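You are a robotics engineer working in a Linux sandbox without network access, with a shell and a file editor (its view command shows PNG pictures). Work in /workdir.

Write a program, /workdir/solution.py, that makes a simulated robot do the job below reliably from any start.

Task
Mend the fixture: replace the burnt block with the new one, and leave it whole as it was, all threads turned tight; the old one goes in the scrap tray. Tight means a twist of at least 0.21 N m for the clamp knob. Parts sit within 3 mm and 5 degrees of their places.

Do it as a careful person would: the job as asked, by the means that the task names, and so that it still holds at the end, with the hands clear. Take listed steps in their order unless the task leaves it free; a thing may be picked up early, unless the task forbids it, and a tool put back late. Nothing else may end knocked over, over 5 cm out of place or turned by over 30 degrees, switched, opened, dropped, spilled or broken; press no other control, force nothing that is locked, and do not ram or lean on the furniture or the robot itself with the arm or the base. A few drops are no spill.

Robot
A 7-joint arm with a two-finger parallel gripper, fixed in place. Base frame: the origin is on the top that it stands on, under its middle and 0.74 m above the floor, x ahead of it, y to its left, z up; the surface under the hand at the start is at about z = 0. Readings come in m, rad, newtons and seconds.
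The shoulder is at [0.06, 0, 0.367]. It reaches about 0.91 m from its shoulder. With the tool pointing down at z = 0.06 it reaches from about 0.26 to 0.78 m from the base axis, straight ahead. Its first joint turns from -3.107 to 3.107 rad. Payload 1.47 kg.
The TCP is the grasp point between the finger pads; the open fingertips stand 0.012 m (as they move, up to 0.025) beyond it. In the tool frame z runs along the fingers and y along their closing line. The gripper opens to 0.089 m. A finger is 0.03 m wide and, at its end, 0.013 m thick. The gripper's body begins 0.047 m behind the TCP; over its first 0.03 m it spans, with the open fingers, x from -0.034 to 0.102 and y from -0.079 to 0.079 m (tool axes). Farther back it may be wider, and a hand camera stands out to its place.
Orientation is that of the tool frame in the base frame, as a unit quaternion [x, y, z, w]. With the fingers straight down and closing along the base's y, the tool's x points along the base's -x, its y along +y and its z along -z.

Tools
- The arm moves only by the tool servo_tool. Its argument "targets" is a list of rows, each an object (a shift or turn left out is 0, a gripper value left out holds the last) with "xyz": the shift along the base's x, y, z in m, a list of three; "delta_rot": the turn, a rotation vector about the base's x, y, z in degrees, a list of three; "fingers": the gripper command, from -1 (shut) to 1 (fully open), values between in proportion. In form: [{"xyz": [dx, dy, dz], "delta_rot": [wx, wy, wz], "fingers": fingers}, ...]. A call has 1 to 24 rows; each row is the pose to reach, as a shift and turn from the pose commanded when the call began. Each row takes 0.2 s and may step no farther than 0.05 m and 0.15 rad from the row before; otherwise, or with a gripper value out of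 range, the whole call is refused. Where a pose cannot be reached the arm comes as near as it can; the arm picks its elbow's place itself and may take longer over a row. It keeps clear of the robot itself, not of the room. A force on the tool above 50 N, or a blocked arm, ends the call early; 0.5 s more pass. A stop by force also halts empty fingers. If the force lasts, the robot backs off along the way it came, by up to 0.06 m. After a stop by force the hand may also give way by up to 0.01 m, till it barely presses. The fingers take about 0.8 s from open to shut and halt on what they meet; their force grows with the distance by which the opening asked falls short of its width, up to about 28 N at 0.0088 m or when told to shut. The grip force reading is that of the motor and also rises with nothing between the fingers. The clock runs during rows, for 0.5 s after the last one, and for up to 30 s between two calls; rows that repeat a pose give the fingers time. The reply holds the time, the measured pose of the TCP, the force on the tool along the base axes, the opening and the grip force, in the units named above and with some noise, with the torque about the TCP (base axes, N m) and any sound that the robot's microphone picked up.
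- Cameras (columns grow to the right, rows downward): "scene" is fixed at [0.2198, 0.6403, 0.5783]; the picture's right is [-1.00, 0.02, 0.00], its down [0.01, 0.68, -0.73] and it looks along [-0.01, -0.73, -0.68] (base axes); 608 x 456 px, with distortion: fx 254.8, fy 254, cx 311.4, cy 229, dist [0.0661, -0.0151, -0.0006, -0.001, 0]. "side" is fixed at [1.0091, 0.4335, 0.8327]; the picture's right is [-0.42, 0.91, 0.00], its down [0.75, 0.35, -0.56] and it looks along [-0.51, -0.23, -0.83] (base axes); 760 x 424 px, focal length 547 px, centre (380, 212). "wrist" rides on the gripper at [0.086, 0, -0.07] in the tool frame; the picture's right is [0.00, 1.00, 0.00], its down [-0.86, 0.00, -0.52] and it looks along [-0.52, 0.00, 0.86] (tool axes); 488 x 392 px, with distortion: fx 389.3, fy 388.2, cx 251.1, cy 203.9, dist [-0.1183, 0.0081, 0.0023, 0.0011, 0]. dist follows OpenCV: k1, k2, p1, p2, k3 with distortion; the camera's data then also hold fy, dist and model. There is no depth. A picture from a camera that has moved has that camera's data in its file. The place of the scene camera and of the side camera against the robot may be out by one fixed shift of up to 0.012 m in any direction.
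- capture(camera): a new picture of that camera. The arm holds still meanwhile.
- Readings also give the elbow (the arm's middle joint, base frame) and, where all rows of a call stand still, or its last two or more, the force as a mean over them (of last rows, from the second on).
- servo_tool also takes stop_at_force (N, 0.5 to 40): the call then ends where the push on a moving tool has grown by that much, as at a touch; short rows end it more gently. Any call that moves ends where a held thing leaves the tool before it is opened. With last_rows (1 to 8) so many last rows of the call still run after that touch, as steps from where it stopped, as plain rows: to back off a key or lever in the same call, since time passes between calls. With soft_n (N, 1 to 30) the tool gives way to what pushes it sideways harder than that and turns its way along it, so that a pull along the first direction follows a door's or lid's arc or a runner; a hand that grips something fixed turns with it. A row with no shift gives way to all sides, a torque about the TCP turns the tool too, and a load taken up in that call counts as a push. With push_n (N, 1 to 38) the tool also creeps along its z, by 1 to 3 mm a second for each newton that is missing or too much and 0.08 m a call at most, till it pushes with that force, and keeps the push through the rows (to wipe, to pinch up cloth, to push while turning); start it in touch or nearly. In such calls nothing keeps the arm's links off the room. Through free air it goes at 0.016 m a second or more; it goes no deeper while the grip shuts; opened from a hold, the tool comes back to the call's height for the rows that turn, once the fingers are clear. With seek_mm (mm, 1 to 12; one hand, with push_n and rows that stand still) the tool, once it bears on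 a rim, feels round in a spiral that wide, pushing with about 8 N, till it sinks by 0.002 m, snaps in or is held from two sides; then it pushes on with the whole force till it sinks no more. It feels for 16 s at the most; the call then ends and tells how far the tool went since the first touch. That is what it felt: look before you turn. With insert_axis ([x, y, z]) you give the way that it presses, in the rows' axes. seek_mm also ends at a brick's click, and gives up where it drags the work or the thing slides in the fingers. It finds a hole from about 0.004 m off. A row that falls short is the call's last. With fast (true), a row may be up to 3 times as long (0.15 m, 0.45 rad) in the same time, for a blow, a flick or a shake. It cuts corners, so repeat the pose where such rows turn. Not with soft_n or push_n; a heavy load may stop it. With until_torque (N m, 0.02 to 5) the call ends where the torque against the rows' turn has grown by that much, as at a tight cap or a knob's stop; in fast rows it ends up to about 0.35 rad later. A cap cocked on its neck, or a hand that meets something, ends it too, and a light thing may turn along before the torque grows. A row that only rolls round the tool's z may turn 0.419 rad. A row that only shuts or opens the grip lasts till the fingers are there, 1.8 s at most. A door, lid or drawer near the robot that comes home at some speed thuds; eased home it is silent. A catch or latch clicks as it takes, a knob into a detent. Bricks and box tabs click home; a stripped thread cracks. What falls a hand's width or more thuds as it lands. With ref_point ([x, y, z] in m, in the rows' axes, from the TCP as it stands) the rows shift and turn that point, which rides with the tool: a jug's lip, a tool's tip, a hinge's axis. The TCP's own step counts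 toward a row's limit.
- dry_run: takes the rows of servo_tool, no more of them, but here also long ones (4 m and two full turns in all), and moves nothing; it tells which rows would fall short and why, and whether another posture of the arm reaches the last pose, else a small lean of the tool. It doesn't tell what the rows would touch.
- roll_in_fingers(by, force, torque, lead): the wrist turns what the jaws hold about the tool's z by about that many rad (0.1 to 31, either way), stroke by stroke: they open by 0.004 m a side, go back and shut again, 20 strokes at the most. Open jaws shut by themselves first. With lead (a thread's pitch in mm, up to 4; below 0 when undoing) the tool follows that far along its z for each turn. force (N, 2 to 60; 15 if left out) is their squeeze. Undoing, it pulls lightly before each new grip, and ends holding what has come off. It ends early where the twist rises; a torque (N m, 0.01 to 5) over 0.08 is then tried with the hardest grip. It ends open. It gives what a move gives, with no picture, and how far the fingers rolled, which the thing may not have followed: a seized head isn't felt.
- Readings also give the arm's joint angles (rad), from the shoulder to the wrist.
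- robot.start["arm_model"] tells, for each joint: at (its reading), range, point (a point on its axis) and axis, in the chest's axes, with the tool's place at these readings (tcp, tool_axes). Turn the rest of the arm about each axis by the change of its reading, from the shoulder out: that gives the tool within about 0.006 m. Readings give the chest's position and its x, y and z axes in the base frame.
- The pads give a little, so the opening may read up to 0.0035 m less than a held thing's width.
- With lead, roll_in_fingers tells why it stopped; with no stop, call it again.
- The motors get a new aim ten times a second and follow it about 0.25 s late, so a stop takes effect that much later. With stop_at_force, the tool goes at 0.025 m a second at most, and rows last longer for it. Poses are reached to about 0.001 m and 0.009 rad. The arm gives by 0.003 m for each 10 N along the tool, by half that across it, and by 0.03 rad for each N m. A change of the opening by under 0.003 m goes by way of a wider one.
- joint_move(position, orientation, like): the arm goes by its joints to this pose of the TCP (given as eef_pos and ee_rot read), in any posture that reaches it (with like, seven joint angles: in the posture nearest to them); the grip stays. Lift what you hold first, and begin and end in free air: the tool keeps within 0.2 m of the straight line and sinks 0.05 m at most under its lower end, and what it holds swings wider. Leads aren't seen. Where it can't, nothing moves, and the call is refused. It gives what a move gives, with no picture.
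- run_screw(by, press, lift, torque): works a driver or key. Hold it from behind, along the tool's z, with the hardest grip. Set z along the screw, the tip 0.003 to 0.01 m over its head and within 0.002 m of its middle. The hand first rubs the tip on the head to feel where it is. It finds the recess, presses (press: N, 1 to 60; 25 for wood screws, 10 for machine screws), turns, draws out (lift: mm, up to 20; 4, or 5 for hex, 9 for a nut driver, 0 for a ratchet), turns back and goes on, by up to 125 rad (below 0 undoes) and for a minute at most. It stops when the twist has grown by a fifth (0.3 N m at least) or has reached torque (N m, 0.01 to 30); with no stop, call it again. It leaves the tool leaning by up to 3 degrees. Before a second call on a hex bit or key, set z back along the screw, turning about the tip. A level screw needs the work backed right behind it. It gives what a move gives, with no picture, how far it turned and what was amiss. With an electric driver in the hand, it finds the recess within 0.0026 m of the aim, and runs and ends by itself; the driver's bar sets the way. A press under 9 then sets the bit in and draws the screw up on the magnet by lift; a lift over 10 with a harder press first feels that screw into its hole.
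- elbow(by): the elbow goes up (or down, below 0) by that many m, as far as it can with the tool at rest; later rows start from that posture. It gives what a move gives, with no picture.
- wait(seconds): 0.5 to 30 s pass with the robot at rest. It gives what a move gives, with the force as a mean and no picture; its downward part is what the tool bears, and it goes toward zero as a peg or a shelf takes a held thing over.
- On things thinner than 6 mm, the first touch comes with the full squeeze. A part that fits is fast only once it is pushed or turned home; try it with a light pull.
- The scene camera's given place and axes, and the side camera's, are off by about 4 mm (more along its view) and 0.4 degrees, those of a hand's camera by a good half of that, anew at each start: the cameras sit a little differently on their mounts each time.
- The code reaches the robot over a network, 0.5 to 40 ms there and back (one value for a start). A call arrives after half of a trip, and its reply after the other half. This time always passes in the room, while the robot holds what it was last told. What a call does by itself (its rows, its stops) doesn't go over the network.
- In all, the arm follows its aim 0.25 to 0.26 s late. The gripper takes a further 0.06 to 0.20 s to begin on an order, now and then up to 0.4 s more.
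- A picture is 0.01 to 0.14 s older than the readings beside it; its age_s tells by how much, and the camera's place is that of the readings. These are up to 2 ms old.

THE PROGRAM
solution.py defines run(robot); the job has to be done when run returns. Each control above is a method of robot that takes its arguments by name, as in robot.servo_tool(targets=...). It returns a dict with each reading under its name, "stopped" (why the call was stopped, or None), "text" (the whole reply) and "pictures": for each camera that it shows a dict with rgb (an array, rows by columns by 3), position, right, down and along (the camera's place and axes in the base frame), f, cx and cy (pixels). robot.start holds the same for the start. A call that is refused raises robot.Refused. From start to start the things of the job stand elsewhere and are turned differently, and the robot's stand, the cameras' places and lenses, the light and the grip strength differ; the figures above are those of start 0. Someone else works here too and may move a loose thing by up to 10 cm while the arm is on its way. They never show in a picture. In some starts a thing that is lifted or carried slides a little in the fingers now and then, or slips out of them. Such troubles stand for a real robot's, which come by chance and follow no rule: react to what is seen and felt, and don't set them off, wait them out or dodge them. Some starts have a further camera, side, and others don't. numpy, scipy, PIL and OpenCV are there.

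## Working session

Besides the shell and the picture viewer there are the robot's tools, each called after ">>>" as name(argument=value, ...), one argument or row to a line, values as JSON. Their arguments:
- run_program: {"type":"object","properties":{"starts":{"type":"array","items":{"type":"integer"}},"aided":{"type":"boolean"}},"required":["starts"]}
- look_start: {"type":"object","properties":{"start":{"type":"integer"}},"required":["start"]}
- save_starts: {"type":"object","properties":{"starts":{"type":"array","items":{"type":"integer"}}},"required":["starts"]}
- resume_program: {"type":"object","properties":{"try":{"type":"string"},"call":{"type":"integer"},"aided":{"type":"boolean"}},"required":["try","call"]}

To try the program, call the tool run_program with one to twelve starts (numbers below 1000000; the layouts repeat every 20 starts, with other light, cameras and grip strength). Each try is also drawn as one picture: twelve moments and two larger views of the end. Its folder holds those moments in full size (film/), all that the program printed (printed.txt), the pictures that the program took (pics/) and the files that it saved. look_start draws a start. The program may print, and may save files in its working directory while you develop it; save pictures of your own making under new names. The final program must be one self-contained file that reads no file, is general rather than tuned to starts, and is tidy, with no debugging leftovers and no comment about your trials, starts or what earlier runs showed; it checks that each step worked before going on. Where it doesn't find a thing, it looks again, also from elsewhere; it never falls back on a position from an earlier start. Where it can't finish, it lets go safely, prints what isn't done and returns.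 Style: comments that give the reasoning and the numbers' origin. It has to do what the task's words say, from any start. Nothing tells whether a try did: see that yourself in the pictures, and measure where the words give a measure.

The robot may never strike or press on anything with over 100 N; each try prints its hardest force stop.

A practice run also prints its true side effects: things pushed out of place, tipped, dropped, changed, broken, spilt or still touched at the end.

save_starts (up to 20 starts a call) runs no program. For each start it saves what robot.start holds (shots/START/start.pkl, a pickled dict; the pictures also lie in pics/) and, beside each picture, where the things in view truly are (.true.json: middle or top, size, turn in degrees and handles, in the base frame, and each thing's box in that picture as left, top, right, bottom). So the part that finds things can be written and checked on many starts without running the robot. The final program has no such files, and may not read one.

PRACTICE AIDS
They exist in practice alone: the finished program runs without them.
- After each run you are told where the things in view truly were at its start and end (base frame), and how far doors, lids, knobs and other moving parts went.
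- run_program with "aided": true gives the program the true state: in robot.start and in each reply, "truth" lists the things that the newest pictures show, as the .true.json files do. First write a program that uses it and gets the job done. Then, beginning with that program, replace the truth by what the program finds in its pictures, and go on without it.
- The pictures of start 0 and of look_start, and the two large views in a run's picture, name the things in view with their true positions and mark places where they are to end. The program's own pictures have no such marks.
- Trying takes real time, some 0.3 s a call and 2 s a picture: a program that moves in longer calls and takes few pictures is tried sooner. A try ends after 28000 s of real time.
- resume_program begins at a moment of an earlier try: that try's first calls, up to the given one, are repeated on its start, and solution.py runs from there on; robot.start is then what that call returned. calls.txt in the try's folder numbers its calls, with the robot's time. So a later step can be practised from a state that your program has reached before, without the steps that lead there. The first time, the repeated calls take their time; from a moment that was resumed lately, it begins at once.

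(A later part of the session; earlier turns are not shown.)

```bash
cd /workdir; sed -n 290,352p dev/p1_vision.py; echo ------; sed -n 1,300p dev/p2_robot.py
```

```text
    relief = np.abs(light - cv2.blur(light, (9, 9)))
    return {'mat': mat, 'white': grey & (light > 0.72), 'black': grey & (light <= 0.72),
            'orange': vivid & (hue > 0.27) & (hue < 0.72),
            'red': vivid & (hue > 0.8) & (red > 1.3),
            'print': ~mat & (cv2.dilate(relief, np.ones((15, 15), np.uint8)) > 0.15)}


class View:
    """A picture with its camera. For the hand camera also the tool's pose and the fingers."""

    def __init__(self, picture, mount=None, correction=None, opening=0.0):
        self.rgb = np.asarray(picture['rgb'])[..., :3]
        self.height, self.width = self.rgb.shape[:2]
        self.focal = np.array([picture['f'], picture.get('fy', picture['f'])], float)
        self.centre = np.array([picture['cx'], picture['cy']], float)
        self.lens = np.array(picture.get('dist', np.zeros(5)), float)
        self.given = self.pose = camera_pose(picture)
        self.masks = colour_masks(self.rgb)
        self.screens = []                                           # (solid, pose) of all that hides edges
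        self.open = np.ones((self.height, self.width), bool)        # where the hand is not in the way
        if mount is not None:
            self.pose = self.given @ correction
            self.tool = self.given @ inv(mount)
            self.cover(finger_solids(opening), self.tool)

    def cover(self, solids, T):
        """Leave out what these solids, right in front of the lens, hide."""
        self.screens += [(solid, T) for solid in solids]
        self.open &= ~self.silhouette(solids, T, grow=5)

    def lens_pixels(self, q):
        """Pixels of points in the camera's frame (OpenCV's lens model)."""
        x, y = np.moveaxis(q[..., :2] / np.maximum(q[..., 2:], 1e-3), -1, 0)
        k1, k2, p1, p2, k3 = self.lens
        # The polynomial folds back far outside the picture, so it is held at the corners' radius.
        r2 = np.minimum(x * x + y * y, 1.3 * np.sum((self.centre / self.focal) ** 2))
        gain = 1 + r2 * (k1 + r2 * (k2 + r2 * k3))
        bent = np.stack([x * gain + 2 * p1 * x * y + p2 * (r2 + 2 * x * x),
                         y * gain + 2 * p2 * x * y + p1 * (r2 + 2 * y * y)], -1)
        return np.clip(bent * self.focal + self.centre, -4000, 4000)

    def pixels(self, points):
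        return self.lens_pixels(apply(inv(self.pose), points))

    def point_at(self, pixel, z):
        """Where a pixel's ray meets the height z; None if it doesn't."""
        matrix = np.array([[self.focal[0], 0, self.centre[0]], [0, self.focal[1], self.centre[1]], [0, 0, 1]])
        flat = cv2.undistortPoints(np.array([[pixel]], float), matrix, self.lens).ravel()
        ray = self.pose[:3, :3] @ np.r_[flat, 1]
        return self.pose[:3, 3] + ray * (z - self.pose[2, 3]) / ray[2] if ray[2] < -0.1 else None

    def inside(self, uv, border):
        return (uv >= border).all(-1) & (uv <= (self.width - 1 - border, self.height - 1 - border)).all(-1)

    def shows(self, points):
        """Which points are in the picture and not behind anything known."""
        seen = self.inside(self.pixels(points), 5)
        for solid, T in self.screens:
            back = inv(T)
            seen &= ~solid.blocks(apply(back, points), apply(back, self.pose[:3, 3]))
        return seen

    def sample(self, colour, points):
------


# ---------------------------------------------------------------- the arm's build

class Trouble(Exception):
    """A step went wrong in a way that a new look and a new try may mend."""


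class Stuck(Exception):
    """The job can't go on."""


# From the robot's data sheet and arm model.
SHOULDER = np.array([0.06, 0.0, 0.367])
UPPER_ARM, FOREARM = 0.2977, 0.3512
WRIST_BACK, WRIST_ASIDE = 0.247, 0.076      # the wrist's centre, from the TCP
REACH = 0.635           # shoulder to wrist; the stretched arm has 0.649
NEAREST = 0.21          # the TCP from the shoulder's axis
TWIST = 2.65            # the last joint ends at 3.05 rad
FULL_OPENING = 0.089
HIGH = 0.37             # TCP height at which the fingertips are 8 cm over the leaflet, the tallest thing
# The robot's own column and the overhanging plate of its stand, the latter as the side camera shows it.
STAND = [box(320, 355, 0, 100, y=42), box(150, 150, 0, 450, x=60)]
# A mast stands on that plate's rear left corner. The arm's middle needs this much room from the mast's:
# 25 mm for the mast, 60 mm for a link, and 40 mm that the controller keeps between them.
MAST, MAST_ROOM = np.array([-0.112, 0.17]), 0.125
# The hand as balls (x, y, z, radius; mm, tool frame): body, camera, side box, wrist.
HAND = np.array([(0, 0, -85, 46), (0, 48, -72, 32), (0, -48, -72, 32), (45, 0, -80, 36), (78, 0, -85, 34),
                 (92, 0, -58, 16), (-35, 0, -95, 35), (0, 0, -140, 52), (0, 0, -195, 55), (0, 0, -247, 60)]) * MM
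# The forearm as balls (from the wrist toward the elbow, to the arm's right, radius; mm): it is cranked.
FOREARM_BALLS = np.array([(0, -10, 62), (0, 60, 67), (45, 55, 62), (90, 45, 60), (160, 20, 65)]) * MM


def bearing(point):
    return np.arctan2(point[1], point[0] - SHOULDER[0])


def radius(point):
    return norm(point[:2] - SHOULDER[:2])


def outward(point):
    return unit((point - SHOULDER) * (1, 1, 0))


def wrist_centre(T):
    along, out = T[:3, 2], outward(T[:3, 3])
    return T[:3, 3] - WRIST_BACK * along - WRIST_ASIDE * unit(out - along * (out @ along))


def elbow_above(wrist):
    """Where the elbow is when it is as high as it can be."""
    span = min(norm(wrist - SHOULDER), UPPER_ARM + FOREARM)
    way = unit(wrist - SHOULDER)
    ahead = (UPPER_ARM ** 2 - FOREARM ** 2 + span ** 2) / (2 * span)
    return SHOULDER + ahead * way + np.sqrt(max(UPPER_ARM ** 2 - ahead ** 2, 0)) * unit(UP - way * way[2])


def forearm_centres(T):
    wrist = wrist_centre(T)
    back = unit(elbow_above(wrist) - wrist)
    return wrist + FOREARM_BALLS[:, :2] @ (back, unit(np.cross(back, T[:3, 2])))


def wrist_bend(T):
    """The tool's angle to the forearm's axis, in the arm's plane and across it.
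    That axis dips 12.75 degrees more than the line from the elbow."""
    wrist = wrist_centre(T)
    out = outward(wrist)
    tool, forearm = (np.arctan2(-way[2], way @ out) for way in (T[:3, 2], wrist - elbow_above(wrist)))
    return tool - forearm - 12.75 * DEG, abs(np.arcsin(T[:3, 2] @ np.cross(UP, out)))


def mast_gap(T):
    return norm(np.linspace(elbow_above(wrist_centre(T)), T[:3, 3], 15)[:, :2] - MAST, axis=1).min() - MAST_ROOM


def stretch(T):
    return norm(wrist_centre(T) - SHOULDER)


def pulled_in(T):
    """T, moved toward the shoulder's axis as far as the arm needs to reach it."""
    while stretch(T) > REACH and radius(T[:3, 3]) > 2 * NEAREST:
        T = pose(-2 * MM * outward(T[:3, 3])) @ T
    return T


def lean_and_twist(T):
    """The tool's lean (a rotation vector, in axes that turn with the arm) and the last joint's angle."""
    local = (pose(turn=(0, 0, -bearing(T[:3, 3]))) @ T)[:3, :3]
    lean = unit(np.cross(-UP, local[:, 2])) * np.arccos(np.clip(-local[2, 2], -1, 1))
    return lean, wrapped(-heading(pose(turn=-lean)[:3, :3] @ local))


def tool_pose(point, twist, lean=(0, 0, 0)):
    """The inverse of lean_and_twist."""
    return level(*point[:2], bearing(point), point[2]) @ pose(turn=lean) @ pointing_down((0, 0, 0), np.pi - twist)


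def backed_off(T, by):
    return T @ pose((0, 0, -by))


def straight(A, B, stride=0.03):
    """Poses from A to B (without A), close enough together to be rows of one move."""
    turn = turn_between(A, B)
    count = int(max(norm(B[:3, 3] - A[:3, 3]) / stride, norm(turn) / 0.12)) + 1
    return [nudged(A, np.r_[B[:3, 3] - A[:3, 3], turn] * (k + 1) / count) for k in range(count)]


def arc(A, B, twist, height, bulge):
    """Poses from A to B: up to the height, round the shoulder's axis, and down.
    The twist runs on from the last joint's reading, so that it never meets its end."""
    def polar(T):
        return np.r_[bearing(T[:3, 3]), radius(T[:3, 3]), np.r_[lean_and_twist(T)]]

    start, end = polar(A), polar(B)
    start[-1] = twist + wrapped(start[-1] - twist)
    count = int(max(norm(B[:2, 3] - A[:2, 3]) / 0.02, abs(end[-1] - start[-1]) / 0.2, 2))
    straightens = wrist_bend(A)[0] * wrist_bend(B)[0] < 0      # with a sideways lean the wrist would flip there
    corners = [A]
    for share in np.linspace(0, 1, count + 1):
        angle, far, *lean, twist = start + share * (end - start)
        if straightens:
            lean[0] = np.interp(share, (0, 0.3, 0.7, 1), (start[2], 0, 0, end[2]))
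        far = max(far + bulge * np.sin(np.pi * share), NEAREST)
        point = np.array([SHOULDER[0] + far * np.cos(angle), far * np.sin(angle), height])
        corners.append(pulled_in(tool_pose(point, twist, lean)))
    corners.append(B)
    return [T for a, b in zip(corners, corners[1:]) for T in straight(a, b)]


def finger_points(opening):
    """Points on both fingers; at the tips so close together that no wall of the tray fits between."""
    tip, half = fingertip(opening) / MM, opening / 2 / MM
    finger = np.vstack([grid(np.linspace(-15, 15, 7), np.linspace(half, half + 13, 4), (tip,)),
                        grid((-15, 0, 15), (half, half + 13), (tip - 14,)),
                        grid((-16, 16), (half + 30,), (tip - 30, tip - 50))]) * MM
    return np.vstack([finger, finger * (1, -1, 1)])


class Arm:
    """The robot's controls, in terms of tool poses."""

    def __init__(self, robot):
        self.robot = robot
        self.note(robot.start)
        self.mount = inv(self.tool) @ camera_pose(robot.start['pictures']['wrist'])
        self.correction = np.eye(4)         # the true hand camera, in the frame of the stated one
        self.before = self.tool             # where the last move began
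        self.grip = None                    # the held thing's pose in the tool frame

    def note(self, reply):
        self.reply = reply
        self.tool = pose(reply['eef_pos'], Rotation.from_quat(reply['ee_rot']).as_rotvec())
        self.opening = reply['width']
        self.joints = reply['joint angles']
        self.twist = self.joints[-1]
        return reply['stopped']

    def do(self, control, **arguments):
        """Call a control; returns why it stopped, or None."""
        try:
            return self.note(getattr(self.robot, control)(**arguments))
        except self.robot.Refused as refusal:
            raise Trouble(f'{control} was refused: {refusal}')

    def view(self, picture):
        return View(picture, self.mount, self.correction, self.opening)

    def picture(self, camera):
        return self.robot.capture(camera=camera)['pictures'][camera]

    def follow(self, path, **options):
        """Run the poses as rows. They count from the measured pose, which makes up for any sag."""
        start = self.before = self.tool
        for first in range(0, len(path), 24):
            leg = path[first:first + 24]
            rows = [{'xyz': (T[:3, 3] - start[:3, 3]).tolist(), 'delta_rot': (turn_between(start, T) / DEG).tolist()}
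                    for T in leg]
            stopped = self.do('servo_tool', targets=rows, **options)
            if stopped:
                return stopped
            start = leg[-1]
        return None

    def feel_to(self, goal, force):
        """A slow straight move that ends at a touch; says whether it did."""
        return bool(self.follow(straight(self.tool, goal, 5 * MM), stop_at_force=force))

    def settle(self, goal, about=(0, 0, 0), force=6):
        """Bring a point of the tool frame to within 0.45 mm: a single move misses by up to 1 mm."""
        for _ in range(7):
            miss = apply(goal, about) - apply(self.tool, about)
            if norm(miss[:2]) < 0.45 * MM and abs(miss[2]) < 0.8 * MM and norm(turn_between(self.tool, goal)) < 0.6 * DEG:
                break
            if self.feel_to(goal, force):
                break

    def set_opening(self, opening):
        self.do('servo_tool', targets=[{'fingers': float(np.clip(2 * opening / FULL_OPENING - 1, -1, 1))}])

    def raise_elbow(self):
        """Clearances are reckoned with the elbow up; swung aside, it could meet the leaflet or a wall."""
        for allowed in (3 * MM, 15 * MM, 15 * MM):
            lack = elbow_above(wrist_centre(self.tool))[2] - self.reply['elbow'][2]
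            if lack > allowed:
                self.do('elbow', by=float(lack + 3 * MM))

    def swing(self, T, like):
        """Go to T by the joints, in the posture nearest to these angles."""
        orientation = Rotation.from_matrix(T[:3, :3]).as_quat()
        self.do('joint_move', position=T[:3, 3].tolist(), orientation=orientation.tolist(), like=np.array(like).tolist())


# ---------------------------------------------------------------- the bench

class Thing:
    def __init__(self, name, shape, T=None):
        self.name, self.shape, self.pose = name, shape, T


PLAY = 10 * MM          # between each open finger and the thing
MAP_CELL = 5 * MM


class Bench:
    """What stands where, and how the hand gets about among it."""

    def __init__(self, robot):
        self.arm = Arm(robot)
        self.cameras = [name for name in robot.start['pictures'] if name != 'wrist']
        self.overviews = [View(robot.start['pictures'][name]) for name in self.cameras]
        self.overviews.append(self.arm.view(robot.start['pictures']['wrist']))
        self.outline = bench_outline(self.overviews)
        self.frame = None                   # the pose of the fixture's base
        self.leaflet = Thing('leaflet', LEAFLET)
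        self.tray = Thing('scrap tray', TRAY)
        self.knob = Thing('knob', KNOB)
        self.plate = Thing('guide plate', PLATE)
        self.burnt = Thing('burnt block', BURNT)
        self.sound = Thing('sound block', BLOCK)
        self.new = Thing('new block', BLOCK)
        self.parts = [self.knob, self.plate, self.burnt, self.sound, self.new]
        self.things = self.parts + [self.tray, self.leaflet]
        self.held = None
        self.free = np.zeros(bench_cells(MAP_CELL).shape[:2], bool)     # where bare mat was seen
        self.failed = []                    # tool poses that led to trouble

    # -- room

    def solids(self, things):
        """(solid, pose) of the fixture's base and of those things that lie at a known place."""
        placed = [(solid, thing.pose) for thing in things if thing.pose is not None and thing is not self.held
                  for solid in thing.shape.walls]
        return placed + [(solid, self.frame) for solid in FRAME if self.frame is not None]

    def clearance(self, poses, opening=None):
        """Over these tool poses: the least gap at the fingers and the load, and that at the hand and forearm."""
        fine = finger_points(self.arm.opening if opening is None else opening)
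        if self.held:
            fine = np.vstack([fine, apply(self.arm.grip, self.held.shape.points)])
        centres = np.array([np.vstack([apply(T, fine), apply(T, HAND[:, :3]), forearm_centres(T)]) for T in poses])
        distance = centres[..., 2].copy()
        for solid, T in self.solids(self.things):
            distance = np.minimum(distance, solid.distance(apply(inv(T), centres)))
        hand = np.s_[:, :-len(FOREARM_BALLS)]       # the arm itself keeps its links off its stand
        for solid in STAND:
            distance[hand] = np.minimum(distance[hand], solid.distance(centres[hand]))
        room = distance[:, len(fine):] - np.r_[HAND[:, 3], FOREARM_BALLS[:, 2]]
        return distance[:, :len(fine)].min(), min(room.min(), *map(mast_gap, poses))

    def effort(self, T, opening=None, gap=0.8 * MM):
        """What speaks against a tool pose; infinite where it can't be taken."""
        lean, twist = lean_and_twist(T)
        if stretch(T) > REACH or radius(T[:3, 3]) < NEAREST or abs(twist) > TWIST:
            return np.inf
        fine, room = self.clearance([T], opening)
        if fine < gap or room < 0:
            return np.inf
        tried = sum(norm(T[:3, 3] - F[:3, 3]) < 15 * MM and norm(turn_between(T, F)) < 12 * DEG for F in self.failed)
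        overhang = (self.outline.distance(apply(T, HAND[:, :3])) + HAND[:, 3]).max()
        # A sideways lean uses up travel of the last joint; with the wrist nearly straight, it may flip it over.
        bend, sideways = wrist_bend(T)
        flips = sideways > max(8 * DEG, 3 * bend) or bend < 0 and norm(lean) > 15 * DEG
        return (0.1 * abs(twist - self.arm.twist) + max(abs(twist) + 1.2 * sideways - 2, 0) + norm(lean) + 1.5 * flips
                + max(1 - room / (30 * MM), 0) + max(overhang / 0.1, 0) + tried)

    def travel(self, goal):
        """Go there by the lowest clear way: what slips from low down stays upright and near."""
        arm = self.arm
        ends = min(*self.clearance([arm.tool, goal]), 15 * MM) - 1.5 * MM
        lowest = max(arm.tool[2, 3], goal[2, 3])
        heights = [lowest + by for by in (0, 0.02, 0.04, 0.07, 0.12, 0.2) if lowest + by < HIGH] + [max(HIGH, lowest)]
        bulges = {bulge: abs(bulge) / 2 for bulge in (0, -0.03, -0.06, 0.06, -0.14, 0.14)}
        if self.held:                   # keep it 10 cm in from the bench's edge
            for bulge in bulges:
                way = np.array(arc(arm.tool, goal, arm.twist, lowest, bulge))[:, :3, 3]
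                bulges[bulge] += max(self.outline.distance(way).max() + 0.1, 0)
```

```bash
cd /workdir; sed -n 301,700p dev/p2_robot.py
```

```text
        ways = sorted(itertools.product(heights, bulges), key=lambda way: way[0] + bulges[way[1]])
        paths = (arc(arm.tool, goal, arm.twist, *way) for way in ways)
        if norm(goal[:3, 3] - arm.tool[:3, 3]) < 0.12 and norm(turn_between(arm.tool, goal)) < 15 * DEG:
            paths = itertools.chain([straight(arm.tool, goal)], paths)
        path = next((path for path in paths if min(self.clearance(path)) >= ends), None)
        stopped = arm.follow(path + [goal]) if path else 'no way there is clear'    # the last row lets it come to rest
        self.check_load()
        if stopped or norm(arm.tool[:3, 3] - goal[:3, 3]) > 6 * MM or norm(turn_between(arm.tool, goal)) > 3 * DEG:
            self.failed.append(goal)
            raise Trouble(f'the hand did not get to {goal[:3, 3].round(3)}: {stopped or "it fell short"}')
        arm.raise_elbow()

    def rise(self):
        """Up to where nothing is in the way. Close to the mast the arm can't rise far, so there it
        also goes ahead, once the fingers are higher than the leaflet."""
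        arm = self.arm
        lack = max(HIGH - arm.tool[2, 3], 0)
        goals = [pulled_in(pose((ahead, 0, lack)) @ arm.tool) for ahead in np.arange(0, 0.3, 0.02)]
        goal = next((T for T in goals if mast_gap(T) > 0), goals[0])
        if goal is not goals[0]:
            arm.follow(straight(arm.tool, raised(arm.tool, max(lack - 0.07, 0))))
        arm.follow(straight(arm.tool, goal))
        self.check_load()

    def unwind(self, limit):
        """Joints 5 and 7, or 1 and 3, can get wound against each other till one has no travel left.
        Straight moves don't undo that; a move by the joints, high over the bench, does."""
        arm = self.arm
        twist = np.clip(lean_and_twist(arm.tool)[1], -2, 2)
        if abs(arm.joints[4]) > max(limit, 2):
            self.rise()
            for lean in (0, 30, 50):        # the straighter the wrist ends, the less the tool strays on the way
                with contextlib.suppress(Trouble):
                    if arm.tool[2, 3] > HIGH - 0.1 and abs(arm.joints[4]) > 2:
                        goal = pulled_in(tool_pose(arm.tool[:3, 3], twist, (0, -lean * DEG, 0)))
                        arm.swing(goal, [*arm.joints[:4], 0, 1 - lean * DEG, twist])
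            self.check_load()
        if abs(arm.joints[2]) > limit:
            self.travel(tool_pose(self.over_bench(0.41), twist))     # the upper arm is plumb there: nothing else moves
            arm.swing(arm.tool, [bearing(arm.tool[:3, 3]), 0, 0, *arm.joints[3:]])

    def check_load(self):
        """Notice an empty hand, and note that the thing is to be sought below it."""
        if self.held and (self.arm.opening < 8 * MM or self.arm.reply['grasp_force'] < 2):
            self.lose()

    def lose(self):
        thing, self.held = self.held, None
        T = self.arm.tool @ self.arm.grip
        back = (self.arm.before - self.arm.tool)[:2, 3]         # the arm runs on some 6 cm before it stops
        thing.pose = thing.shape.resting(level(0, 0, heading(T)), T[:2, 3] + unit(back) * min(norm(back), 0.06))
        raise Trouble(f'the {thing.name} has slipped out of the fingers')

    # -- looking

    def look(self, at=None):
        """A picture of the hand camera; whatever else is known to be there may hide edges of the thing looked at."""
        view = self.arm.view(self.arm.picture('wrist'))
        if self.held and self.held is not at:
            view.cover(self.held.shape.solids, view.tool @ self.arm.grip)
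        if not self.held:
            self.free |= bench_map([view], 'mat', 0, MAP_CELL)
            self.free &= ~bench_map([view], 'orange', 0.01, MAP_CELL) & ~bench_map([view], 'red', 0.01, MAP_CELL)
        if at and at is not self.held:
            view.screens += self.solids([thing for thing in self.parts + [self.tray] if thing is not at])
        return view

    def viewpoint(self, point, distance, unlike=()):
        """Go where the point shows just above the fingers (24 degrees off the tool's axis, from the camera),
        that far beyond the TCP; and from another side than in the given views."""
        camera = self.arm.mount[:3, 3]

        def aimed(twist, lean, far):
            beside = camera[0] - (far - camera[2]) * np.tan(24 * DEG)
            return tool_pose(point, twist, (0, -lean * DEG, 0)) @ pose((-beside, 0, -far))

        def effort(T):
            alike = sum(norm(turn_between(view.tool, T)) < 70 * DEG for view in unlike)
            return self.effort(T, gap=15 * MM) + 5 * norm(T[:3, 3] - point) + alike

        best = min((aimed(twist, lean, distance + farther) for lean in (0, 12, 25, 40) for farther in (0, 0.05, 0.15)
                    for twist in [self.arm.twist, *np.arange(-150, 151, 30) * DEG]), key=effort)
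        if effort(best) == np.inf:
            raise Trouble(f'there is no room to look at {point.round(3)}')
        self.travel(best)

    def lookalikes(self, thing, view):
        """The pixels of other things that have this one's colour."""
        others = {'orange': [self.burnt, self.sound, self.new], 'black': [self.burnt], 'white': [self.leaflet]}
        mask = np.zeros_like(view.open)
        for other in others.get(thing.shape.colours[0][0], []):
            if other is not thing and other is not self.held and other.pose is not None:
                mask |= view.silhouette(other.shape.solids, other.pose, grow=2)
        return mask

    def recognise(self, thing, views, guess):
        """The likeness and pose of the best match in the pictures, starting from the guess."""
        shape = thing.shape

        def fitted(T):
            T = fit_at_rest(shape, views, T)
            taken = any(other.pose is not None and norm(other.pose[:3, 3] - T[:3, 3]) < 8 * MM
                        for other in self.parts if other is not thing and other.shape.solids is shape.solids)
            score = 0 if taken or shape.lowest(T) < -6 * MM else likeness(shape, views, T)
            score *= 0.6 if wrong_face(shape, views, T) else 1
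            return score, T

        def plausible(match):
            """An underside has few edges and fits easily; things mostly stand upright, and on something."""
            score, T = match
            return score * (1 + 0.2 * (tilt(T) < 30 * DEG) + 0.1 * (abs(shape.off_floor(T)) < MM))

        matches = [fitted(guess)]
        if matches[0][0] < SURE:
            for blob, point in blobs(views[-1], shape, self.lookalikes(thing, views[-1])):
                covers = [fit_blob(shape, views[-1], blob, point, rest, any_height=True) for rest in shape.rests]
                matches += [fitted(T) for overlap, T in covers if overlap > 0.5]
        score, T = max(matches, key=plausible)
        if 0.2 < score < SURE:          # it may lean on something
            matches += [fitted(nudged(T, np.r_[0, 0, 0, sign * 17 * DEG * T[:3, axis]], shape.middle))
                        for axis in range(3) if abs(T[2, axis]) < 0.8 for sign in (1, -1)]
        score, T = max(matches, key=plausible)
        if shape.marks.size and (tilt(T) > 45 * DEG or 0.2 < score < SURE):
            matches.append(fitted(T @ shape.upended))
        score, T = max(matches, key=plausible)
        swapped = thing.pose is not None and T[:3, 0] @ thing.pose[:3, 0] < 0      # both ends look alike: keep them
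        return score, T @ level(0, 0, np.pi * swapped)

    def over_bench(self, far):
        """The point high over the bench, that far from the shoulder's axis, that is farthest from its edges."""
        points = [apply(level(SHOULDER[0], 0, angle), (far, 0, HIGH)) for angle in np.arange(-110, 111, 5) * DEG]
        return min(points, key=self.outline.distance)

    def sweep(self):
        """Look over the whole bench from high up; yields the new views from each place."""
        self.rise()
        for far in (0.45, 0.32, 0.62):
            yield self.ring_of_views(self.over_bench(far), HIGH) + [View(self.arm.picture(name)) for name in self.cameras]

    def guesses(self, thing):
        """Where to seek a thing: where it was, then round there from higher up, then everywhere."""
        def seen_in(views):
            return sightings(thing.shape, views, lambda view: self.lookalikes(thing, view))[:3]

        if thing.pose is not None:
            yield thing.pose
            self.viewpoint(thing.pose[:3, 3], 0.3)
            yield from seen_in([self.look()])
        for views in self.sweep():
            yield from seen_in(views)

    def locate(self, thing):
        """Find the thing and measure it from close by; returns the views that show it.
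        One view tells its height poorly, so unless it plainly lies flat on a floor, two are taken."""
        shape = thing.shape
        distance = 0.17 if thing is self.tray else 0.13 if thing is self.plate else 0.10
        if self.arm.opening < 0.05:         # shut fingers would hide it
            self.arm.set_opening(0.06)
        for T in self.guesses(thing):
            views = []
            for _ in range(3):
                aim = apply(T, shape.middle)
                try:
                    self.viewpoint(aim, distance, unlike=views[-1:])
                except Trouble:
                    break
                views = views[-1:] + [self.look(thing)]
                score, T = self.recognise(thing, views[-1:], T)
                if score < FAINT:
                    break
                centred = norm(apply(T, shape.middle) - aim) < 30 * MM
                flat = tilt(T) < 1 * DEG and (shape.is_round or abs(shape.off_floor(T)) < 0.5 * MM)
                if score >= SURE and centred and flat:
                    thing.pose = T
                    return views[-1:]
                if len(views) == 2:
                    score, both = self.recognise(thing, views, T)
                    if score >= LIKELY:
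                        thing.pose = both
                        return views
        raise Stuck(f'the {thing.name} is nowhere to be seen')

    def survey(self):
        """Find everything before anything is taken apart."""
        self.arm.set_opening(FULL_OPENING)
        self.rise()
        self.arm.raise_elbow()
        self.unwind(0.7)
        for views in itertools.chain([self.overviews], self.sweep()):
            score, T = max((find_fixture(view) for view in views), key=lambda match: match[0])
            if score > 0.6 and self.survey_from(T):
                break
        else:
            raise Stuck('the fixture is nowhere to be seen')
        self.calibrate()
        for thing in (self.tray, self.new):
            found = sightings(thing.shape, self.overviews, lambda view: view.silhouette(FIXTURE.solids, self.frame, 6))
            thing.pose = found[0] if found else None
            if thing.pose is None:
                self.locate(thing)

    def ring_of_views(self, centre, height, aside=0.0):
        """Four views, a quarter turn apart. aside (m) shifts them toward the camera's side, and to the
        left and right in turn: without that, a roll of the camera would pass for a turn of the thing."""
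        views = []
        for k, twist in enumerate(np.array([-135, -45, 45, 135]) * DEG * (1 if self.arm.twist < 0 else -1)):
            T = pulled_in(tool_pose(np.r_[centre[:2], height], twist) @ pose((aside, aside * (-1) ** k, 0)))
            while min(self.clearance([T])) < 15 * MM and T[2, 3] < HIGH:
                T = pulled_in(raised(T, 0.02))
            self.travel(T)
            views.append(self.look())
        return views

    def survey_from(self, guess):
        """Look all round from above the supposed fixture; says whether it is the fixture."""
        views = self.ring_of_views(guess[:3, 3], HIGH)
        score, T = max((find_fixture(view) for view in views[:2]), key=lambda match: match[0])
        T = fit_pose(FIXTURE, views, T, LYING_FLAT)
        self.overviews = self.overviews + views
        self.outline = bench_outline(self.overviews)
        if score < 0.6:
            return False
        self.frame = T
        self.plate.pose, self.knob.pose = self.seat(PLATE_SEAT), self.seat(KNOB_SEAT)
        self.leaflet.pose = fit_pose(LEAFLET, views, find_leaflet(self.overviews, T)[1], LYING_FLAT)
        return True

    def seat(self, height, x=0):
        return self.frame @ pose((x * MM, 0, height * MM))

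    def calibrate(self):
        """Fit the fixture and the camera's true mount together: the mount's error turns with the hand."""
        views = self.ring_of_views(self.frame[:3, 3], 0.17, 0.035)
        for view in views:
            view.screens += [(solid, self.knob.pose) for solid in KNOB.solids]

        def model(x):
            self.arm.correction = pose(x[6:9], x[9:])
            for view in views:
                view.pose = view.given @ self.arm.correction
            return nudged(self.frame, x)

        self.frame = fit_edges(FIXTURE, views, model, LYING_FLAT + (3 * MM,) * 3 + (0.5 * DEG,) * 3, (12, 9, 6, 4, 3, 2, 2))
        if agreement(FIXTURE, views, self.frame) < 0.5:
            raise Trouble('the fixture could not be measured')
        self.plate.pose, self.knob.pose = self.seat(PLATE_SEAT), self.seat(KNOB_SEAT)
        orange = {x: self.orange_in_window(views, x) for x in (-POCKET_X, POCKET_X)}
        self.pocket = min(orange, key=orange.get)
        if orange[self.pocket] > 0.3 or orange[-self.pocket] < 0.5:
            raise Trouble('it is not plain which block is burnt')
        self.burnt.pose, self.sound.pose = self.seat(POCKET_FLOOR, self.pocket), self.seat(POCKET_FLOOR, -self.pocket)

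    def orange_in_window(self, views, x):
        points = apply(self.seat(POCKET_FLOOR + 20, x), grid(np.linspace(-9, 9, 5), (-3, 0, 3), (0,)) * MM)
        seen, orange = np.hstack([np.array(view.sample('orange', points)) & view.shows(points) for view in views])
        return orange.sum() / max(seen.sum(), 1)
```

```bash
cd /workdir; cat dev/p3_job.py
```

```text
# ---------------------------------------------------------------- handling

# The hand's lean about its closing line (above 0 the camera goes up) at which it clears the bench.
LEAN_RANGE = (-35 * DEG, 56 * DEG)


def proper_grip(shape, yaw=0.0):
    """The tool, in the thing's frame: square over its middle, closing across its width."""
    return pointing_down((0, 0, shape.tips + fingertip(shape.size[1])), yaw)


def setting_down(grip):
    """The tool's orientation that sets a held thing down upright, or else as near to that as
    a quarter turn allows; and how many quarter turns it will then lack."""
    pitch = np.arctan2(grip[0, 2], -grip[2, 2])
    options = [(abs(quarters), abs(lean), lean) for quarters in (-2, -1, 0, 1, 2)
               for lean in [pitch + quarters * np.pi / 2] if abs(lean - np.clip(lean, *LEAN_RANGE)) < 3 * DEG]
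    quarters, _, lean = min(options)
    return pointing_down((0, 0, 0), 0) @ pose(turn=(0, lean, 0)), quarters


def makeshift_grips(shape, T):
    """Grips (tool pose, width, cost) for a thing that lies toppled, askew or out of straight reach."""
    if shape.is_round:
        across = np.arctan2(T[2, 1], T[2, 0]) + np.pi / 2
        lines = [(apply(level(0, 0, across + k * 30 * DEG), (1, 0, 0)), shape.size[1]) for k in range(12)]
    else:
        lines = [(sign * np.eye(3)[k], shape.size[k]) for k in (0, 1) for sign in (1, -1) if shape.size[k] < 0.06]
    shifts = np.insert(grid(*[np.arange(-24, 25, 1.5) * MM] * 2), 1, 0, axis=1)
    for (line, width), lean in itertools.product(lines, (0, 8, -8, 15, -15, 25, -25, 35, -35, 45, 55)):
        y = T[:3, :3] @ line
        if abs(y[2]) > np.sin(28 * DEG):
            continue
        z = unit(y * y[2] - UP)
        tool = np.eye(4)
        tool[:3] = np.c_[np.cross(y, z), y, z, apply(T, shape.handle.mean(0))]
        tool = backed_off(tool @ pose(turn=(0, lean * DEG, 0)), fingertip(width))
        grip = inv(tool) @ T
        later, quarters = setting_down(grip)
        # Shift the pads to cover most of the handle, yet stay off the bench both now and when setting down.
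        tips = np.vstack([finger_points(width), finger_points(width + 2 * PLAY)])
        now, then = (apply(R, tips)[:, 2].min() + shifts @ R[2, :3] - shape.lowest(R @ grip) for R in (tool, later))
        handle = apply(grip, shape.handle)[None] - shifts[:, None]
        covered = ((np.abs(handle[..., 0]) < 15 * MM) & (np.abs(handle[..., 2] - fingertip(width) + 14 * MM) < 14 * MM)).mean(1)
        # Higher or to one side, they may clear the tray's floor or the fixture's base.
        for margin, aside in grid((2, 7, POCKET_FLOOR + 1), (0, -7, 7, -14, 14)) * MM:
            merit = (covered - 40 * np.abs(shifts[:, 0] - aside)) * (now > margin) * (then > 2 * MM)
            if merit.max() > 0.15:
                yield tool @ pose(shifts[merit.argmax()]), width, 3 + 5 * quarters - 2 * merit.max() + 50 * abs(aside)
    if shape is PLATE and tilt(T) < 50 * DEG:       # by its bridge, from inside its recesses: that needs no room round it
        for yaw in (-90 * DEG, 90 * DEG):
            yield T @ pointing_down((0, 0, 8 * MM + fingertip(BRIDGE * MM)), yaw), BRIDGE * MM, 2


class Hands(Bench):
    """Picking things up and putting them down."""

    def choose_grip(self, thing, seats):
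        """The best grip as (tool pose, width): the proper one if it can be had, and can then reach a seat."""
        shape, T = thing.shape, thing.pose
        options = []
        if tilt(T) < 20 * DEG:
            for yaw in np.arange(0, 360, 30 if shape.is_round else 180) * DEG:
                grip = proper_grip(shape, yaw)
                awkward = min((abs(lean_and_twist(seat @ grip)[1]) > TWIST) * 2 + k / 2 for k, seat in enumerate(seats))
                options.append((T @ grip, shape.size[1], awkward))

        def effort(option):
            tool, width, cost = option
            return cost + max(self.effort(backed_off(tool, by), width + 2 * PLAY) for by in (0, 0.03))

        best = min(options, key=effort, default=None)
        if best is None or effort(best) > 2.5:
            best = min(options + list(makeshift_grips(shape, T)), key=effort, default=None)
        if best is None or effort(best) == np.inf:
            raise Trouble(f'the fingers have no room at the {thing.name}')
        return best[:2]

    def distance_to_others(self, thing, T):
        """How far the thing, lying at T, would be from everything else, as seen from above."""
        outline = apply(T, thing.shape.points) * (1, 1, 0) + 2 * MM * UP
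        return min(solid.distance(apply(inv(S), outline)).min()
                   for solid, S in self.solids([other for other in self.things if other is not thing]))

    def pick(self, thing, views, seats):
        """Grip the thing that the views have just shown, and lift it clear."""
        arm, shape = self.arm, thing.shape
        tool, width = self.choose_grip(thing, seats)
        depth = apply(inv(tool) @ thing.pose, shape.corners)[:, 2].min()
        arm.set_opening(width + 2 * PLAY)
        self.travel(backed_off(tool, fingertip(arm.opening) - depth + 12 * MM))
        # A last look from just above: it gives a second line of sight, and someone may have moved the thing.
        views = views + [self.look(thing)]
        T = fit_at_rest(shape, views, thing.pose)
        if likeness(shape, views, T) < LIKELY:
            raise Trouble(f'the {thing.name} is no longer as it was')
        if shape.is_round:      # the fit can't tell its turn about its own axis
            T = T @ level(0, 0, -heading(inv(thing.pose) @ T))
        tool, thing.pose = T @ inv(thing.pose) @ tool, T
        self.close_on(thing, tool, width)
        self.lift()

    def close_on(self, thing, tool, width):
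        arm = self.arm
        above = arm.tool
        if arm.feel_to(tool, 4):        # a fingertip is on something: grip just over that
            arm.feel_to(backed_off(arm.tool, 1 * MM), 10)
        else:
            arm.settle(tool)
        if norm(arm.tool[:3, 3] - tool[:3, 3]) < 8 * MM:
            arm.set_opening(0)
            if abs(arm.opening - width) < 3.5 * MM:
                self.held, arm.grip = thing, inv(arm.tool) @ thing.pose
                arm.grip[1, 3] -= apply(arm.grip, thing.shape.middle)[1]      # the fingers centre it
                return
            arm.set_opening(width + 2 * PLAY)
        self.failed.append(tool)
        arm.feel_to(above, 15)
        raise Trouble(f'the fingers did not get hold of the {thing.name}')

    def lift(self):
        """Straight up, gently in case it is caught, till the load is well clear of everything."""
        arm = self.arm
        by = next((by for by in np.arange(15, 90, 2) * MM if self.clearance([raised(arm.tool, by)])[0] > 12 * MM), 0.09)
        goal = pulled_in(raised(arm.tool, by))
        stopped = arm.feel_to(goal, 15)
        if stopped and arm.opening > 8 * MM:
            arm.do('wait', seconds=0.8)
        self.check_load()
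        if stopped and goal[2, 3] - arm.tool[2, 3] > 5 * MM:
            thing = self.held
            self.let_go()
            raise Trouble(f'the {thing.name} is caught')

    def measure_grip(self, view):
        """See how the load sits in the fingers. The pads leave it free only to slide between them."""
        shape, arm = self.held.shape, self.arm

        def fitted(slide, spread):
            start = nudged(arm.grip, np.array(slide), (0, 0, shape.tips + 3 * MM))
            T = fit_edges(shape, [view], lambda x: view.tool @ nudged(start, x, shape.middle), spread)
            return likeness(shape, [view], T), inv(view.tool) @ T

        best = fitted(np.zeros(6), (1.5 * MM, 0.7 * MM, 1.5 * MM, 1 * DEG, 3 * DEG, 1.5 * DEG))
        if best[0] < SURE:
            loose = (8 * MM, 0.7 * MM, 8 * MM, 1.5 * DEG, 15 * DEG, 1.5 * DEG)
            slid = max((fitted((x * MM, 0, z * MM, 0, pitch * DEG, 0), loose)
                        for x, z, pitch in grid((-6, 0, 6), (0, 6), (-20, 0, 20))), key=lambda match: match[0])
            best = slid if slid[0] > best[0] + 0.08 else best
        seen = best[0] >= LIKELY - 0.1      # in the hand's shade it shows fewer of its edges
        if seen:
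            arm.grip = best[1]
        return seen

    def let_go(self):
        """Open the fingers and draw them off the thing."""
        arm, thing = self.arm, self.held
        thing.pose, self.held = arm.tool @ arm.grip, None
        depth = apply(arm.grip, thing.shape.corners)[:, 2].min()
        arm.set_opening(arm.opening + 2 * PLAY)
        arm.feel_to(pulled_in(backed_off(arm.tool, fingertip(arm.opening) - depth + 20 * MM)), 15)

    def set_down(self, spots, in_tray=False):
        """Lower the load at the best of these (xy, yaw, outward lean, cost) till it rests, and let go."""
        arm, shape = self.arm, self.held.shape

        def tool_at(xy, yaw, lean):
            T = pose(turn=lean * np.cross(outward(np.r_[xy, 0]), UP)) @ level(0, 0, yaw) @ setting_down(arm.grip)[0] @ arm.grip
            return raised(shape.resting(T, xy), in_tray * TRAY_FLOOR * MM) @ inv(arm.grip)

        least, best = np.inf, None
        for *spot, cost in sorted(spots, key=lambda spot: spot[-1]):
            if cost < least:
                effort = cost + self.effort(raised(tool_at(*spot), 3 * MM), arm.opening + 2 * PLAY, gap=0)
                if effort < least:
                    least, best = effort, spot
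        if best is None:
            raise Trouble(f'there is no room to set the {self.held.name} down')
        self.travel(pulled_in(raised(tool_at(*best), 15 * MM + in_tray * TRAY.size[2])))
        above, view = arm.tool, self.look(self.held)
        sure = self.measure_grip(view)
        if in_tray and view.share('mat', apply(self.tray.pose, TRAY_FACE)) > 0.1:
            print('the scrap tray is no longer where it was')
            return self.park()          # to look for it with an empty hand
        tool = tool_at(*best)
        arm.feel_to(raised(tool, above[2, 3] - tool[2, 3]), 6)
        arm.feel_to(raised(tool, -8 * MM), 4)
        self.check_load()
        if sure and arm.tool[2, 3] - tool[2, 3] > 6 * MM:
            self.failed.append(raised(tool, 3 * MM))
            arm.feel_to(above, 15)
            raise Trouble(f'something lies where the {self.held.name} was to go')
        self.let_go()

    def park(self):
        """Set the load down on bare mat: near by, in easy reach, and with up to 5 cm of room round it."""
        arm, shape = self.arm, self.held.shape
        cells = np.insert(bench_cells(MAP_CELL), 2, 2 * MM, axis=2)
        room = (cv2.distanceTransform(self.free.astype(np.uint8), cv2.DIST_L2, 5) - 0.5) * MAP_CELL
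        for solid, T in self.solids(self.things) + [(solid, np.eye(4)) for solid in STAND]:
            room[self.free] = np.minimum(room[self.free], solid.distance(apply(inv(T), cells[self.free])))
        places = cells[::3, ::3][room[::3, ::3] > 25 * MM][:, :2]
        # If it will still lie toppled, the next grip has to lean: that needs the middle of the reach, and the arm's plane.
        tool, toppled = setting_down(arm.grip)[0], setting_down(arm.grip)[1] > 0
        far, way = norm(places - SHOULDER[:2], axis=1), unit(places - SHOULDER[:2])
        easy = (0.38, 0.48) if toppled else (0.32, 0.58)
        costs = 3 * norm(places - arm.tool[:2, 3], axis=1) + (10 + 10 * toppled) * np.abs(far - np.clip(far, *easy))
        aside = arm.opening / 2 + PLAY + 13 * MM
        fingertips = grid((-15 * MM, 15 * MM), (-aside, aside), (fingertip(arm.opening),))

        def room_round(points):
            at = ((places[:, None] + points[:, :2] - BENCH_CORNER) / MAP_CELL).round().astype(int)
            return room[tuple(np.clip(at, 0, np.array(room.shape) - 1).T)].min(0)

        spots = []
        for turn in np.arange(-180, 180, 15) * DEG:
            yaw = heading(arm.tool) + np.pi + turn
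            T = shape.resting(level(0, 0, yaw) @ tool @ arm.grip, np.zeros(2))
            askew = 1.5 * toppled * np.abs(way @ (np.sin(yaw), -np.cos(yaw)))
            left = np.minimum(room_round(apply(T, shape.points)), room_round(apply(T @ inv(arm.grip), fingertips)) + 10 * MM)
            spots += [(xy, yaw, 0, cost + 0.2 * abs(turn) - 25 * min(gap, 0.05))
                      for xy, cost, gap in zip(places, costs + askew, left) if gap > 14 * MM and cost < 3 + 2 * toppled]
        self.set_down(spots)

    def scrap(self):
        """Lay the load on the floor of the scrap tray; a leaning hand reaches farther."""
        spots = [(apply(self.tray.pose, offset)[:2], heading(self.tray.pose) + k * np.pi / 2, lean, 20 * norm(offset) + lean)
                 for offset in grid((-24, 0, 24), (-14, 0, 14), (0,)) * MM for k in range(4)
                 for lean in np.array([0, 6, 12, 18, 25]) * DEG]
        self.set_down(spots, in_tray=True)

    def fit(self, seats, stages):
        """Lower the load into the best of its seats. stages: the heights (mm) of its foot at which it engages."""
        arm, shape = self.arm, self.held.shape
        clear = (stages[0] + 12) * MM - seats[0][2, 3]

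        def effort(k):
            if np.arccos(-np.clip(arm.grip[2, 2], -1, 1)) > 12 * DEG:
                return np.inf
            return k / 2 * (not shape.is_round) + self.effort(raised(seats[k] @ inv(arm.grip), clear))

        k = min(range(len(seats)), key=effort)
        crosswise = abs(arm.opening - shape.size[1]) < 3.5 * MM and (shape.is_round or abs(arm.grip[1, 1]) > 0.9)
        if effort(k) == np.inf or not crosswise:
            return self.park()          # to take it again with a better grip
        self.travel(raised(seats[k] @ inv(arm.grip), clear))
        above = arm.tool
        if not self.measure_grip(self.look(self.held)) or effort(k) == np.inf:
            return self.park()
        seated = seats[k] @ inv(arm.grip)
        tips = apply(seated, finger_points(arm.opening))[:, 2].min() - seats[k][2, 3]
        if tips < shape.tips - 4 * MM:
            return self.park()

        def short():
            self.check_load()
            return arm.tool[2, 3] - seated[2, 3] > 2 * MM

        for stage in stages:
            goal = raised(seated, (stage + 2.5) * MM - seats[k][2, 3])
            if arm.feel_to(goal, 5):
                break
            arm.settle(goal, about=arm.grip[:3, 3])
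        arm.feel_to(raised(seated, -3 * MM), 5)
        if short():
            arm.do('servo_tool', targets=[{}] * 2, push_n=8, seek_mm=3)
        if short():
            arm.feel_to(above, 15)
            self.check_load()
            raise Trouble(f'the {self.held.name} did not go in')
        self.let_go()


# ---------------------------------------------------------------- the job

TIGHTEN_TO = 0.36       # N m; the task asks for 0.21, and a mean of eight readings is good to 0.04


class Job(Hands):

    def persist(self, step, tries=12):
        """Repeat a step till it says that it is done."""
        for _ in range(tries):
            try:
                if step():
                    return
            except Trouble as trouble:
                print(f'{trouble}; trying again')
        raise Stuck('it kept going wrong')

    def bring(self, thing, is_there, put, seats=(np.eye(4),)):
        """Move a thing till a fresh look shows it where it belongs."""
        def step():
            self.unwind(2.9 if self.held else 2)        # the joints end at 3.05 rad; a load goes high only if it must
            if not self.held:
                views = self.locate(thing)
                if is_there(thing.pose):
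                    return True
                if thing is self.knob and self.on_thread(thing.pose):
                    self.unscrew()
                else:
                    self.pick(thing, views, seats)
            if self.held:
                put()
            return False

        self.persist(step, 16)

    def put_aside(self, thing):
        self.bring(thing, lambda T: self.distance_to_others(thing, T) > 8 * MM, self.park)

    def in_tray(self, T):
        """Looks at the tray afresh; that is done now, as a load is never to be carried high."""
        self.locate(self.tray)
        offset = apply(inv(self.tray.pose) @ T, BURNT.corners)
        return (np.abs(offset[:, :2]) < TRAY.size[:2] / 2 + 2 * MM).all() and offset[:, 2].min() < 10 * MM

    @staticmethod
    def sits_at(T, seat):
        """Well within the task's 3 mm and 5 degrees; the blocks and the plate look alike when turned end for end."""
        return (norm(T[:2, 3] - seat[:2, 3]) < 2.5 * MM and abs(T[2, 3] - seat[2, 3]) < 2 * MM
                and tilt(T) < 3 * DEG and abs(wrapped(heading(T) - heading(seat), np.pi)) < 4.5 * DEG)

    def on_thread(self, T):
        return norm(T[:2, 3] - self.frame[:2, 3]) < 3.5 * MM and T[2, 3] < (THREAD_START + 2.5) * MM and tilt(T) < 10 * DEG

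    def grip_knob(self, twist=0.0):
        """Put the open fingers round the knob, with the tool's axis on the stud's."""
        arm = self.arm
        tool = tool_pose(np.r_[self.frame[:2, 3], self.knob.pose[2, 3] + proper_grip(KNOB)[2, 3]], twist)
        arm.set_opening(KNOB.size[1] + 2 * PLAY)
        self.travel(raised(tool, 30 * MM))
        if arm.feel_to(tool, 5):
            arm.feel_to(raised(tool, 30 * MM), 15)
            raise Trouble('the fingers met something on their way round the knob')
        arm.settle(tool)

    def leave_knob(self):
        self.arm.set_opening(KNOB.size[1] + 2 * PLAY)
        self.arm.feel_to(raised(self.arm.tool, 35 * MM), 15)

    def unscrew(self):
        """One spell of undoing, about 2.5 turns; ends holding the knob if it has come off."""
        arm = self.arm
        self.grip_knob()
        start = arm.tool[2, 3]
        stopped = arm.do('roll_in_fingers', by=-31, lead=-PITCH, force=25)
        self.knob.pose = level(*self.frame[:2, 3], 0, min(self.knob.pose[2, 3] + arm.tool[2, 3] - start, STUD_TOP * MM))
        if stopped and abs(arm.opening - KNOB.size[1]) < 3.5 * MM:
            arm.set_opening(0)
            self.held, arm.grip = self.knob, inv(proper_grip(KNOB))
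            self.lift()
        else:
            self.leave_knob()

    def tighten(self):
        """One spell of doing the knob up; says whether it is now tight and down on the plate."""
        arm = self.arm
        self.put_knob_on()
        self.grip_knob()
        start = arm.tool[2, 3]
        stopped = arm.do('roll_in_fingers', by=31, lead=PITCH, torque=0.2, force=25)
        self.knob.pose = self.seat(max((self.knob.pose[2, 3] + arm.tool[2, 3] - start) / MM, KNOB_SEAT))
        self.leave_knob()
        if not stopped:
            return False
        self.locate(self.knob)
        if self.knob.pose[2, 3] > (KNOB_SEAT + 2.5) * MM:
            self.put_aside(self.knob)
            raise Trouble('the knob jammed before it was down')
        return self.turn_home()

    def turn_home(self):
        """The roll's own stop acts on single readings, which chatter by 0.1 N m: go on by their mean."""
        arm = self.arm
        self.grip_knob(-1.0)
        idle = []
        for _ in range(8):
            arm.do('wait', seconds=0.5)
            idle.append(arm.reply['wrist_torque'][2])
        arm.set_opening(0)
        readings, turned_by = [0.0] * 8, 0
        while turned_by < 120 and np.mean(readings[-8:]) < TIGHTEN_TO:
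            step = 3.0 if np.mean(readings[-3:]) < 0.15 else 1.25       # near the end a degree adds 0.015 N m
            if arm.do('servo_tool', targets=[{'delta_rot': [0, 0, -step]}]):
                break
            turned_by += step
            readings.append(arm.reply['wrist_torque'][2] - np.mean(idle))
        self.torque = np.mean(readings[-8:])
        self.leave_knob()
        return self.torque >= TIGHTEN_TO

    def put_knob_on(self):
        seats = [self.seat(THREAD_START) @ level(0, 0, k * 30 * DEG) for k in range(12)]
        self.bring(self.knob, self.on_thread, lambda: self.fit(seats, [STUD_TOP]), seats)

    def put_in_seat(self, thing, seat, stages):
        seats = [seat, seat @ level(0, 0, np.pi)]
        self.bring(thing, lambda T: self.sits_at(T, seat), lambda: self.fit(seats, stages), seats)

    def steps(self):
        return [
            ('find the fixture, the new block and the tray', lambda: self.persist(lambda: self.survey() or True, 3)),
            ('take the knob off', lambda: self.put_aside(self.knob)),
            ('take the plate off', lambda: self.put_aside(self.plate)),
            ('scrap the burnt block', lambda: self.bring(self.burnt, self.in_tray, self.scrap)),
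            ('fit the new block', lambda: self.put_in_seat(self.new, self.seat(POCKET_FLOOR, self.pocket), [RIM_TOP])),
            ('check the other block', lambda: self.put_in_seat(self.sound, self.seat(POCKET_FLOOR, -self.pocket), [RIM_TOP])),
            ('put the plate on', lambda: self.put_in_seat(self.plate, self.seat(PLATE_SEAT), [STUD_TOP, POCKET_FLOOR + 20])),
            ('put the knob on and tighten it', lambda: self.persist(self.tighten)),
        ]

    def withdraw(self):
        """Leave nothing in the hand, and the hand clear."""
        for _ in range(3):
            with contextlib.suppress(Trouble):
                if self.held:
                    self.park()
        with contextlib.suppress(Trouble):
            if self.held:               # no bare mat can be reached: set it down on whatever is below
                self.arm.feel_to(raised(self.arm.tool, -self.arm.tool[2, 3]), 4)
                self.let_go()
            self.rise()


def run(robot):
    job = Job(robot)
    steps = job.steps()
    try:
        while steps:
            steps[0][1]()
            print('done:', steps.pop(0)[0])
        print(f'The fixture is mended; the knob took {job.torque:.2f} N m.')
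    except Exception as reason:         # Stuck, or anything unforeseen: either way the hand must still let go
        print(f'Stopped: {reason}. Not done: {", ".join(name for name, _ in steps)}.')
    job.withdraw()
```

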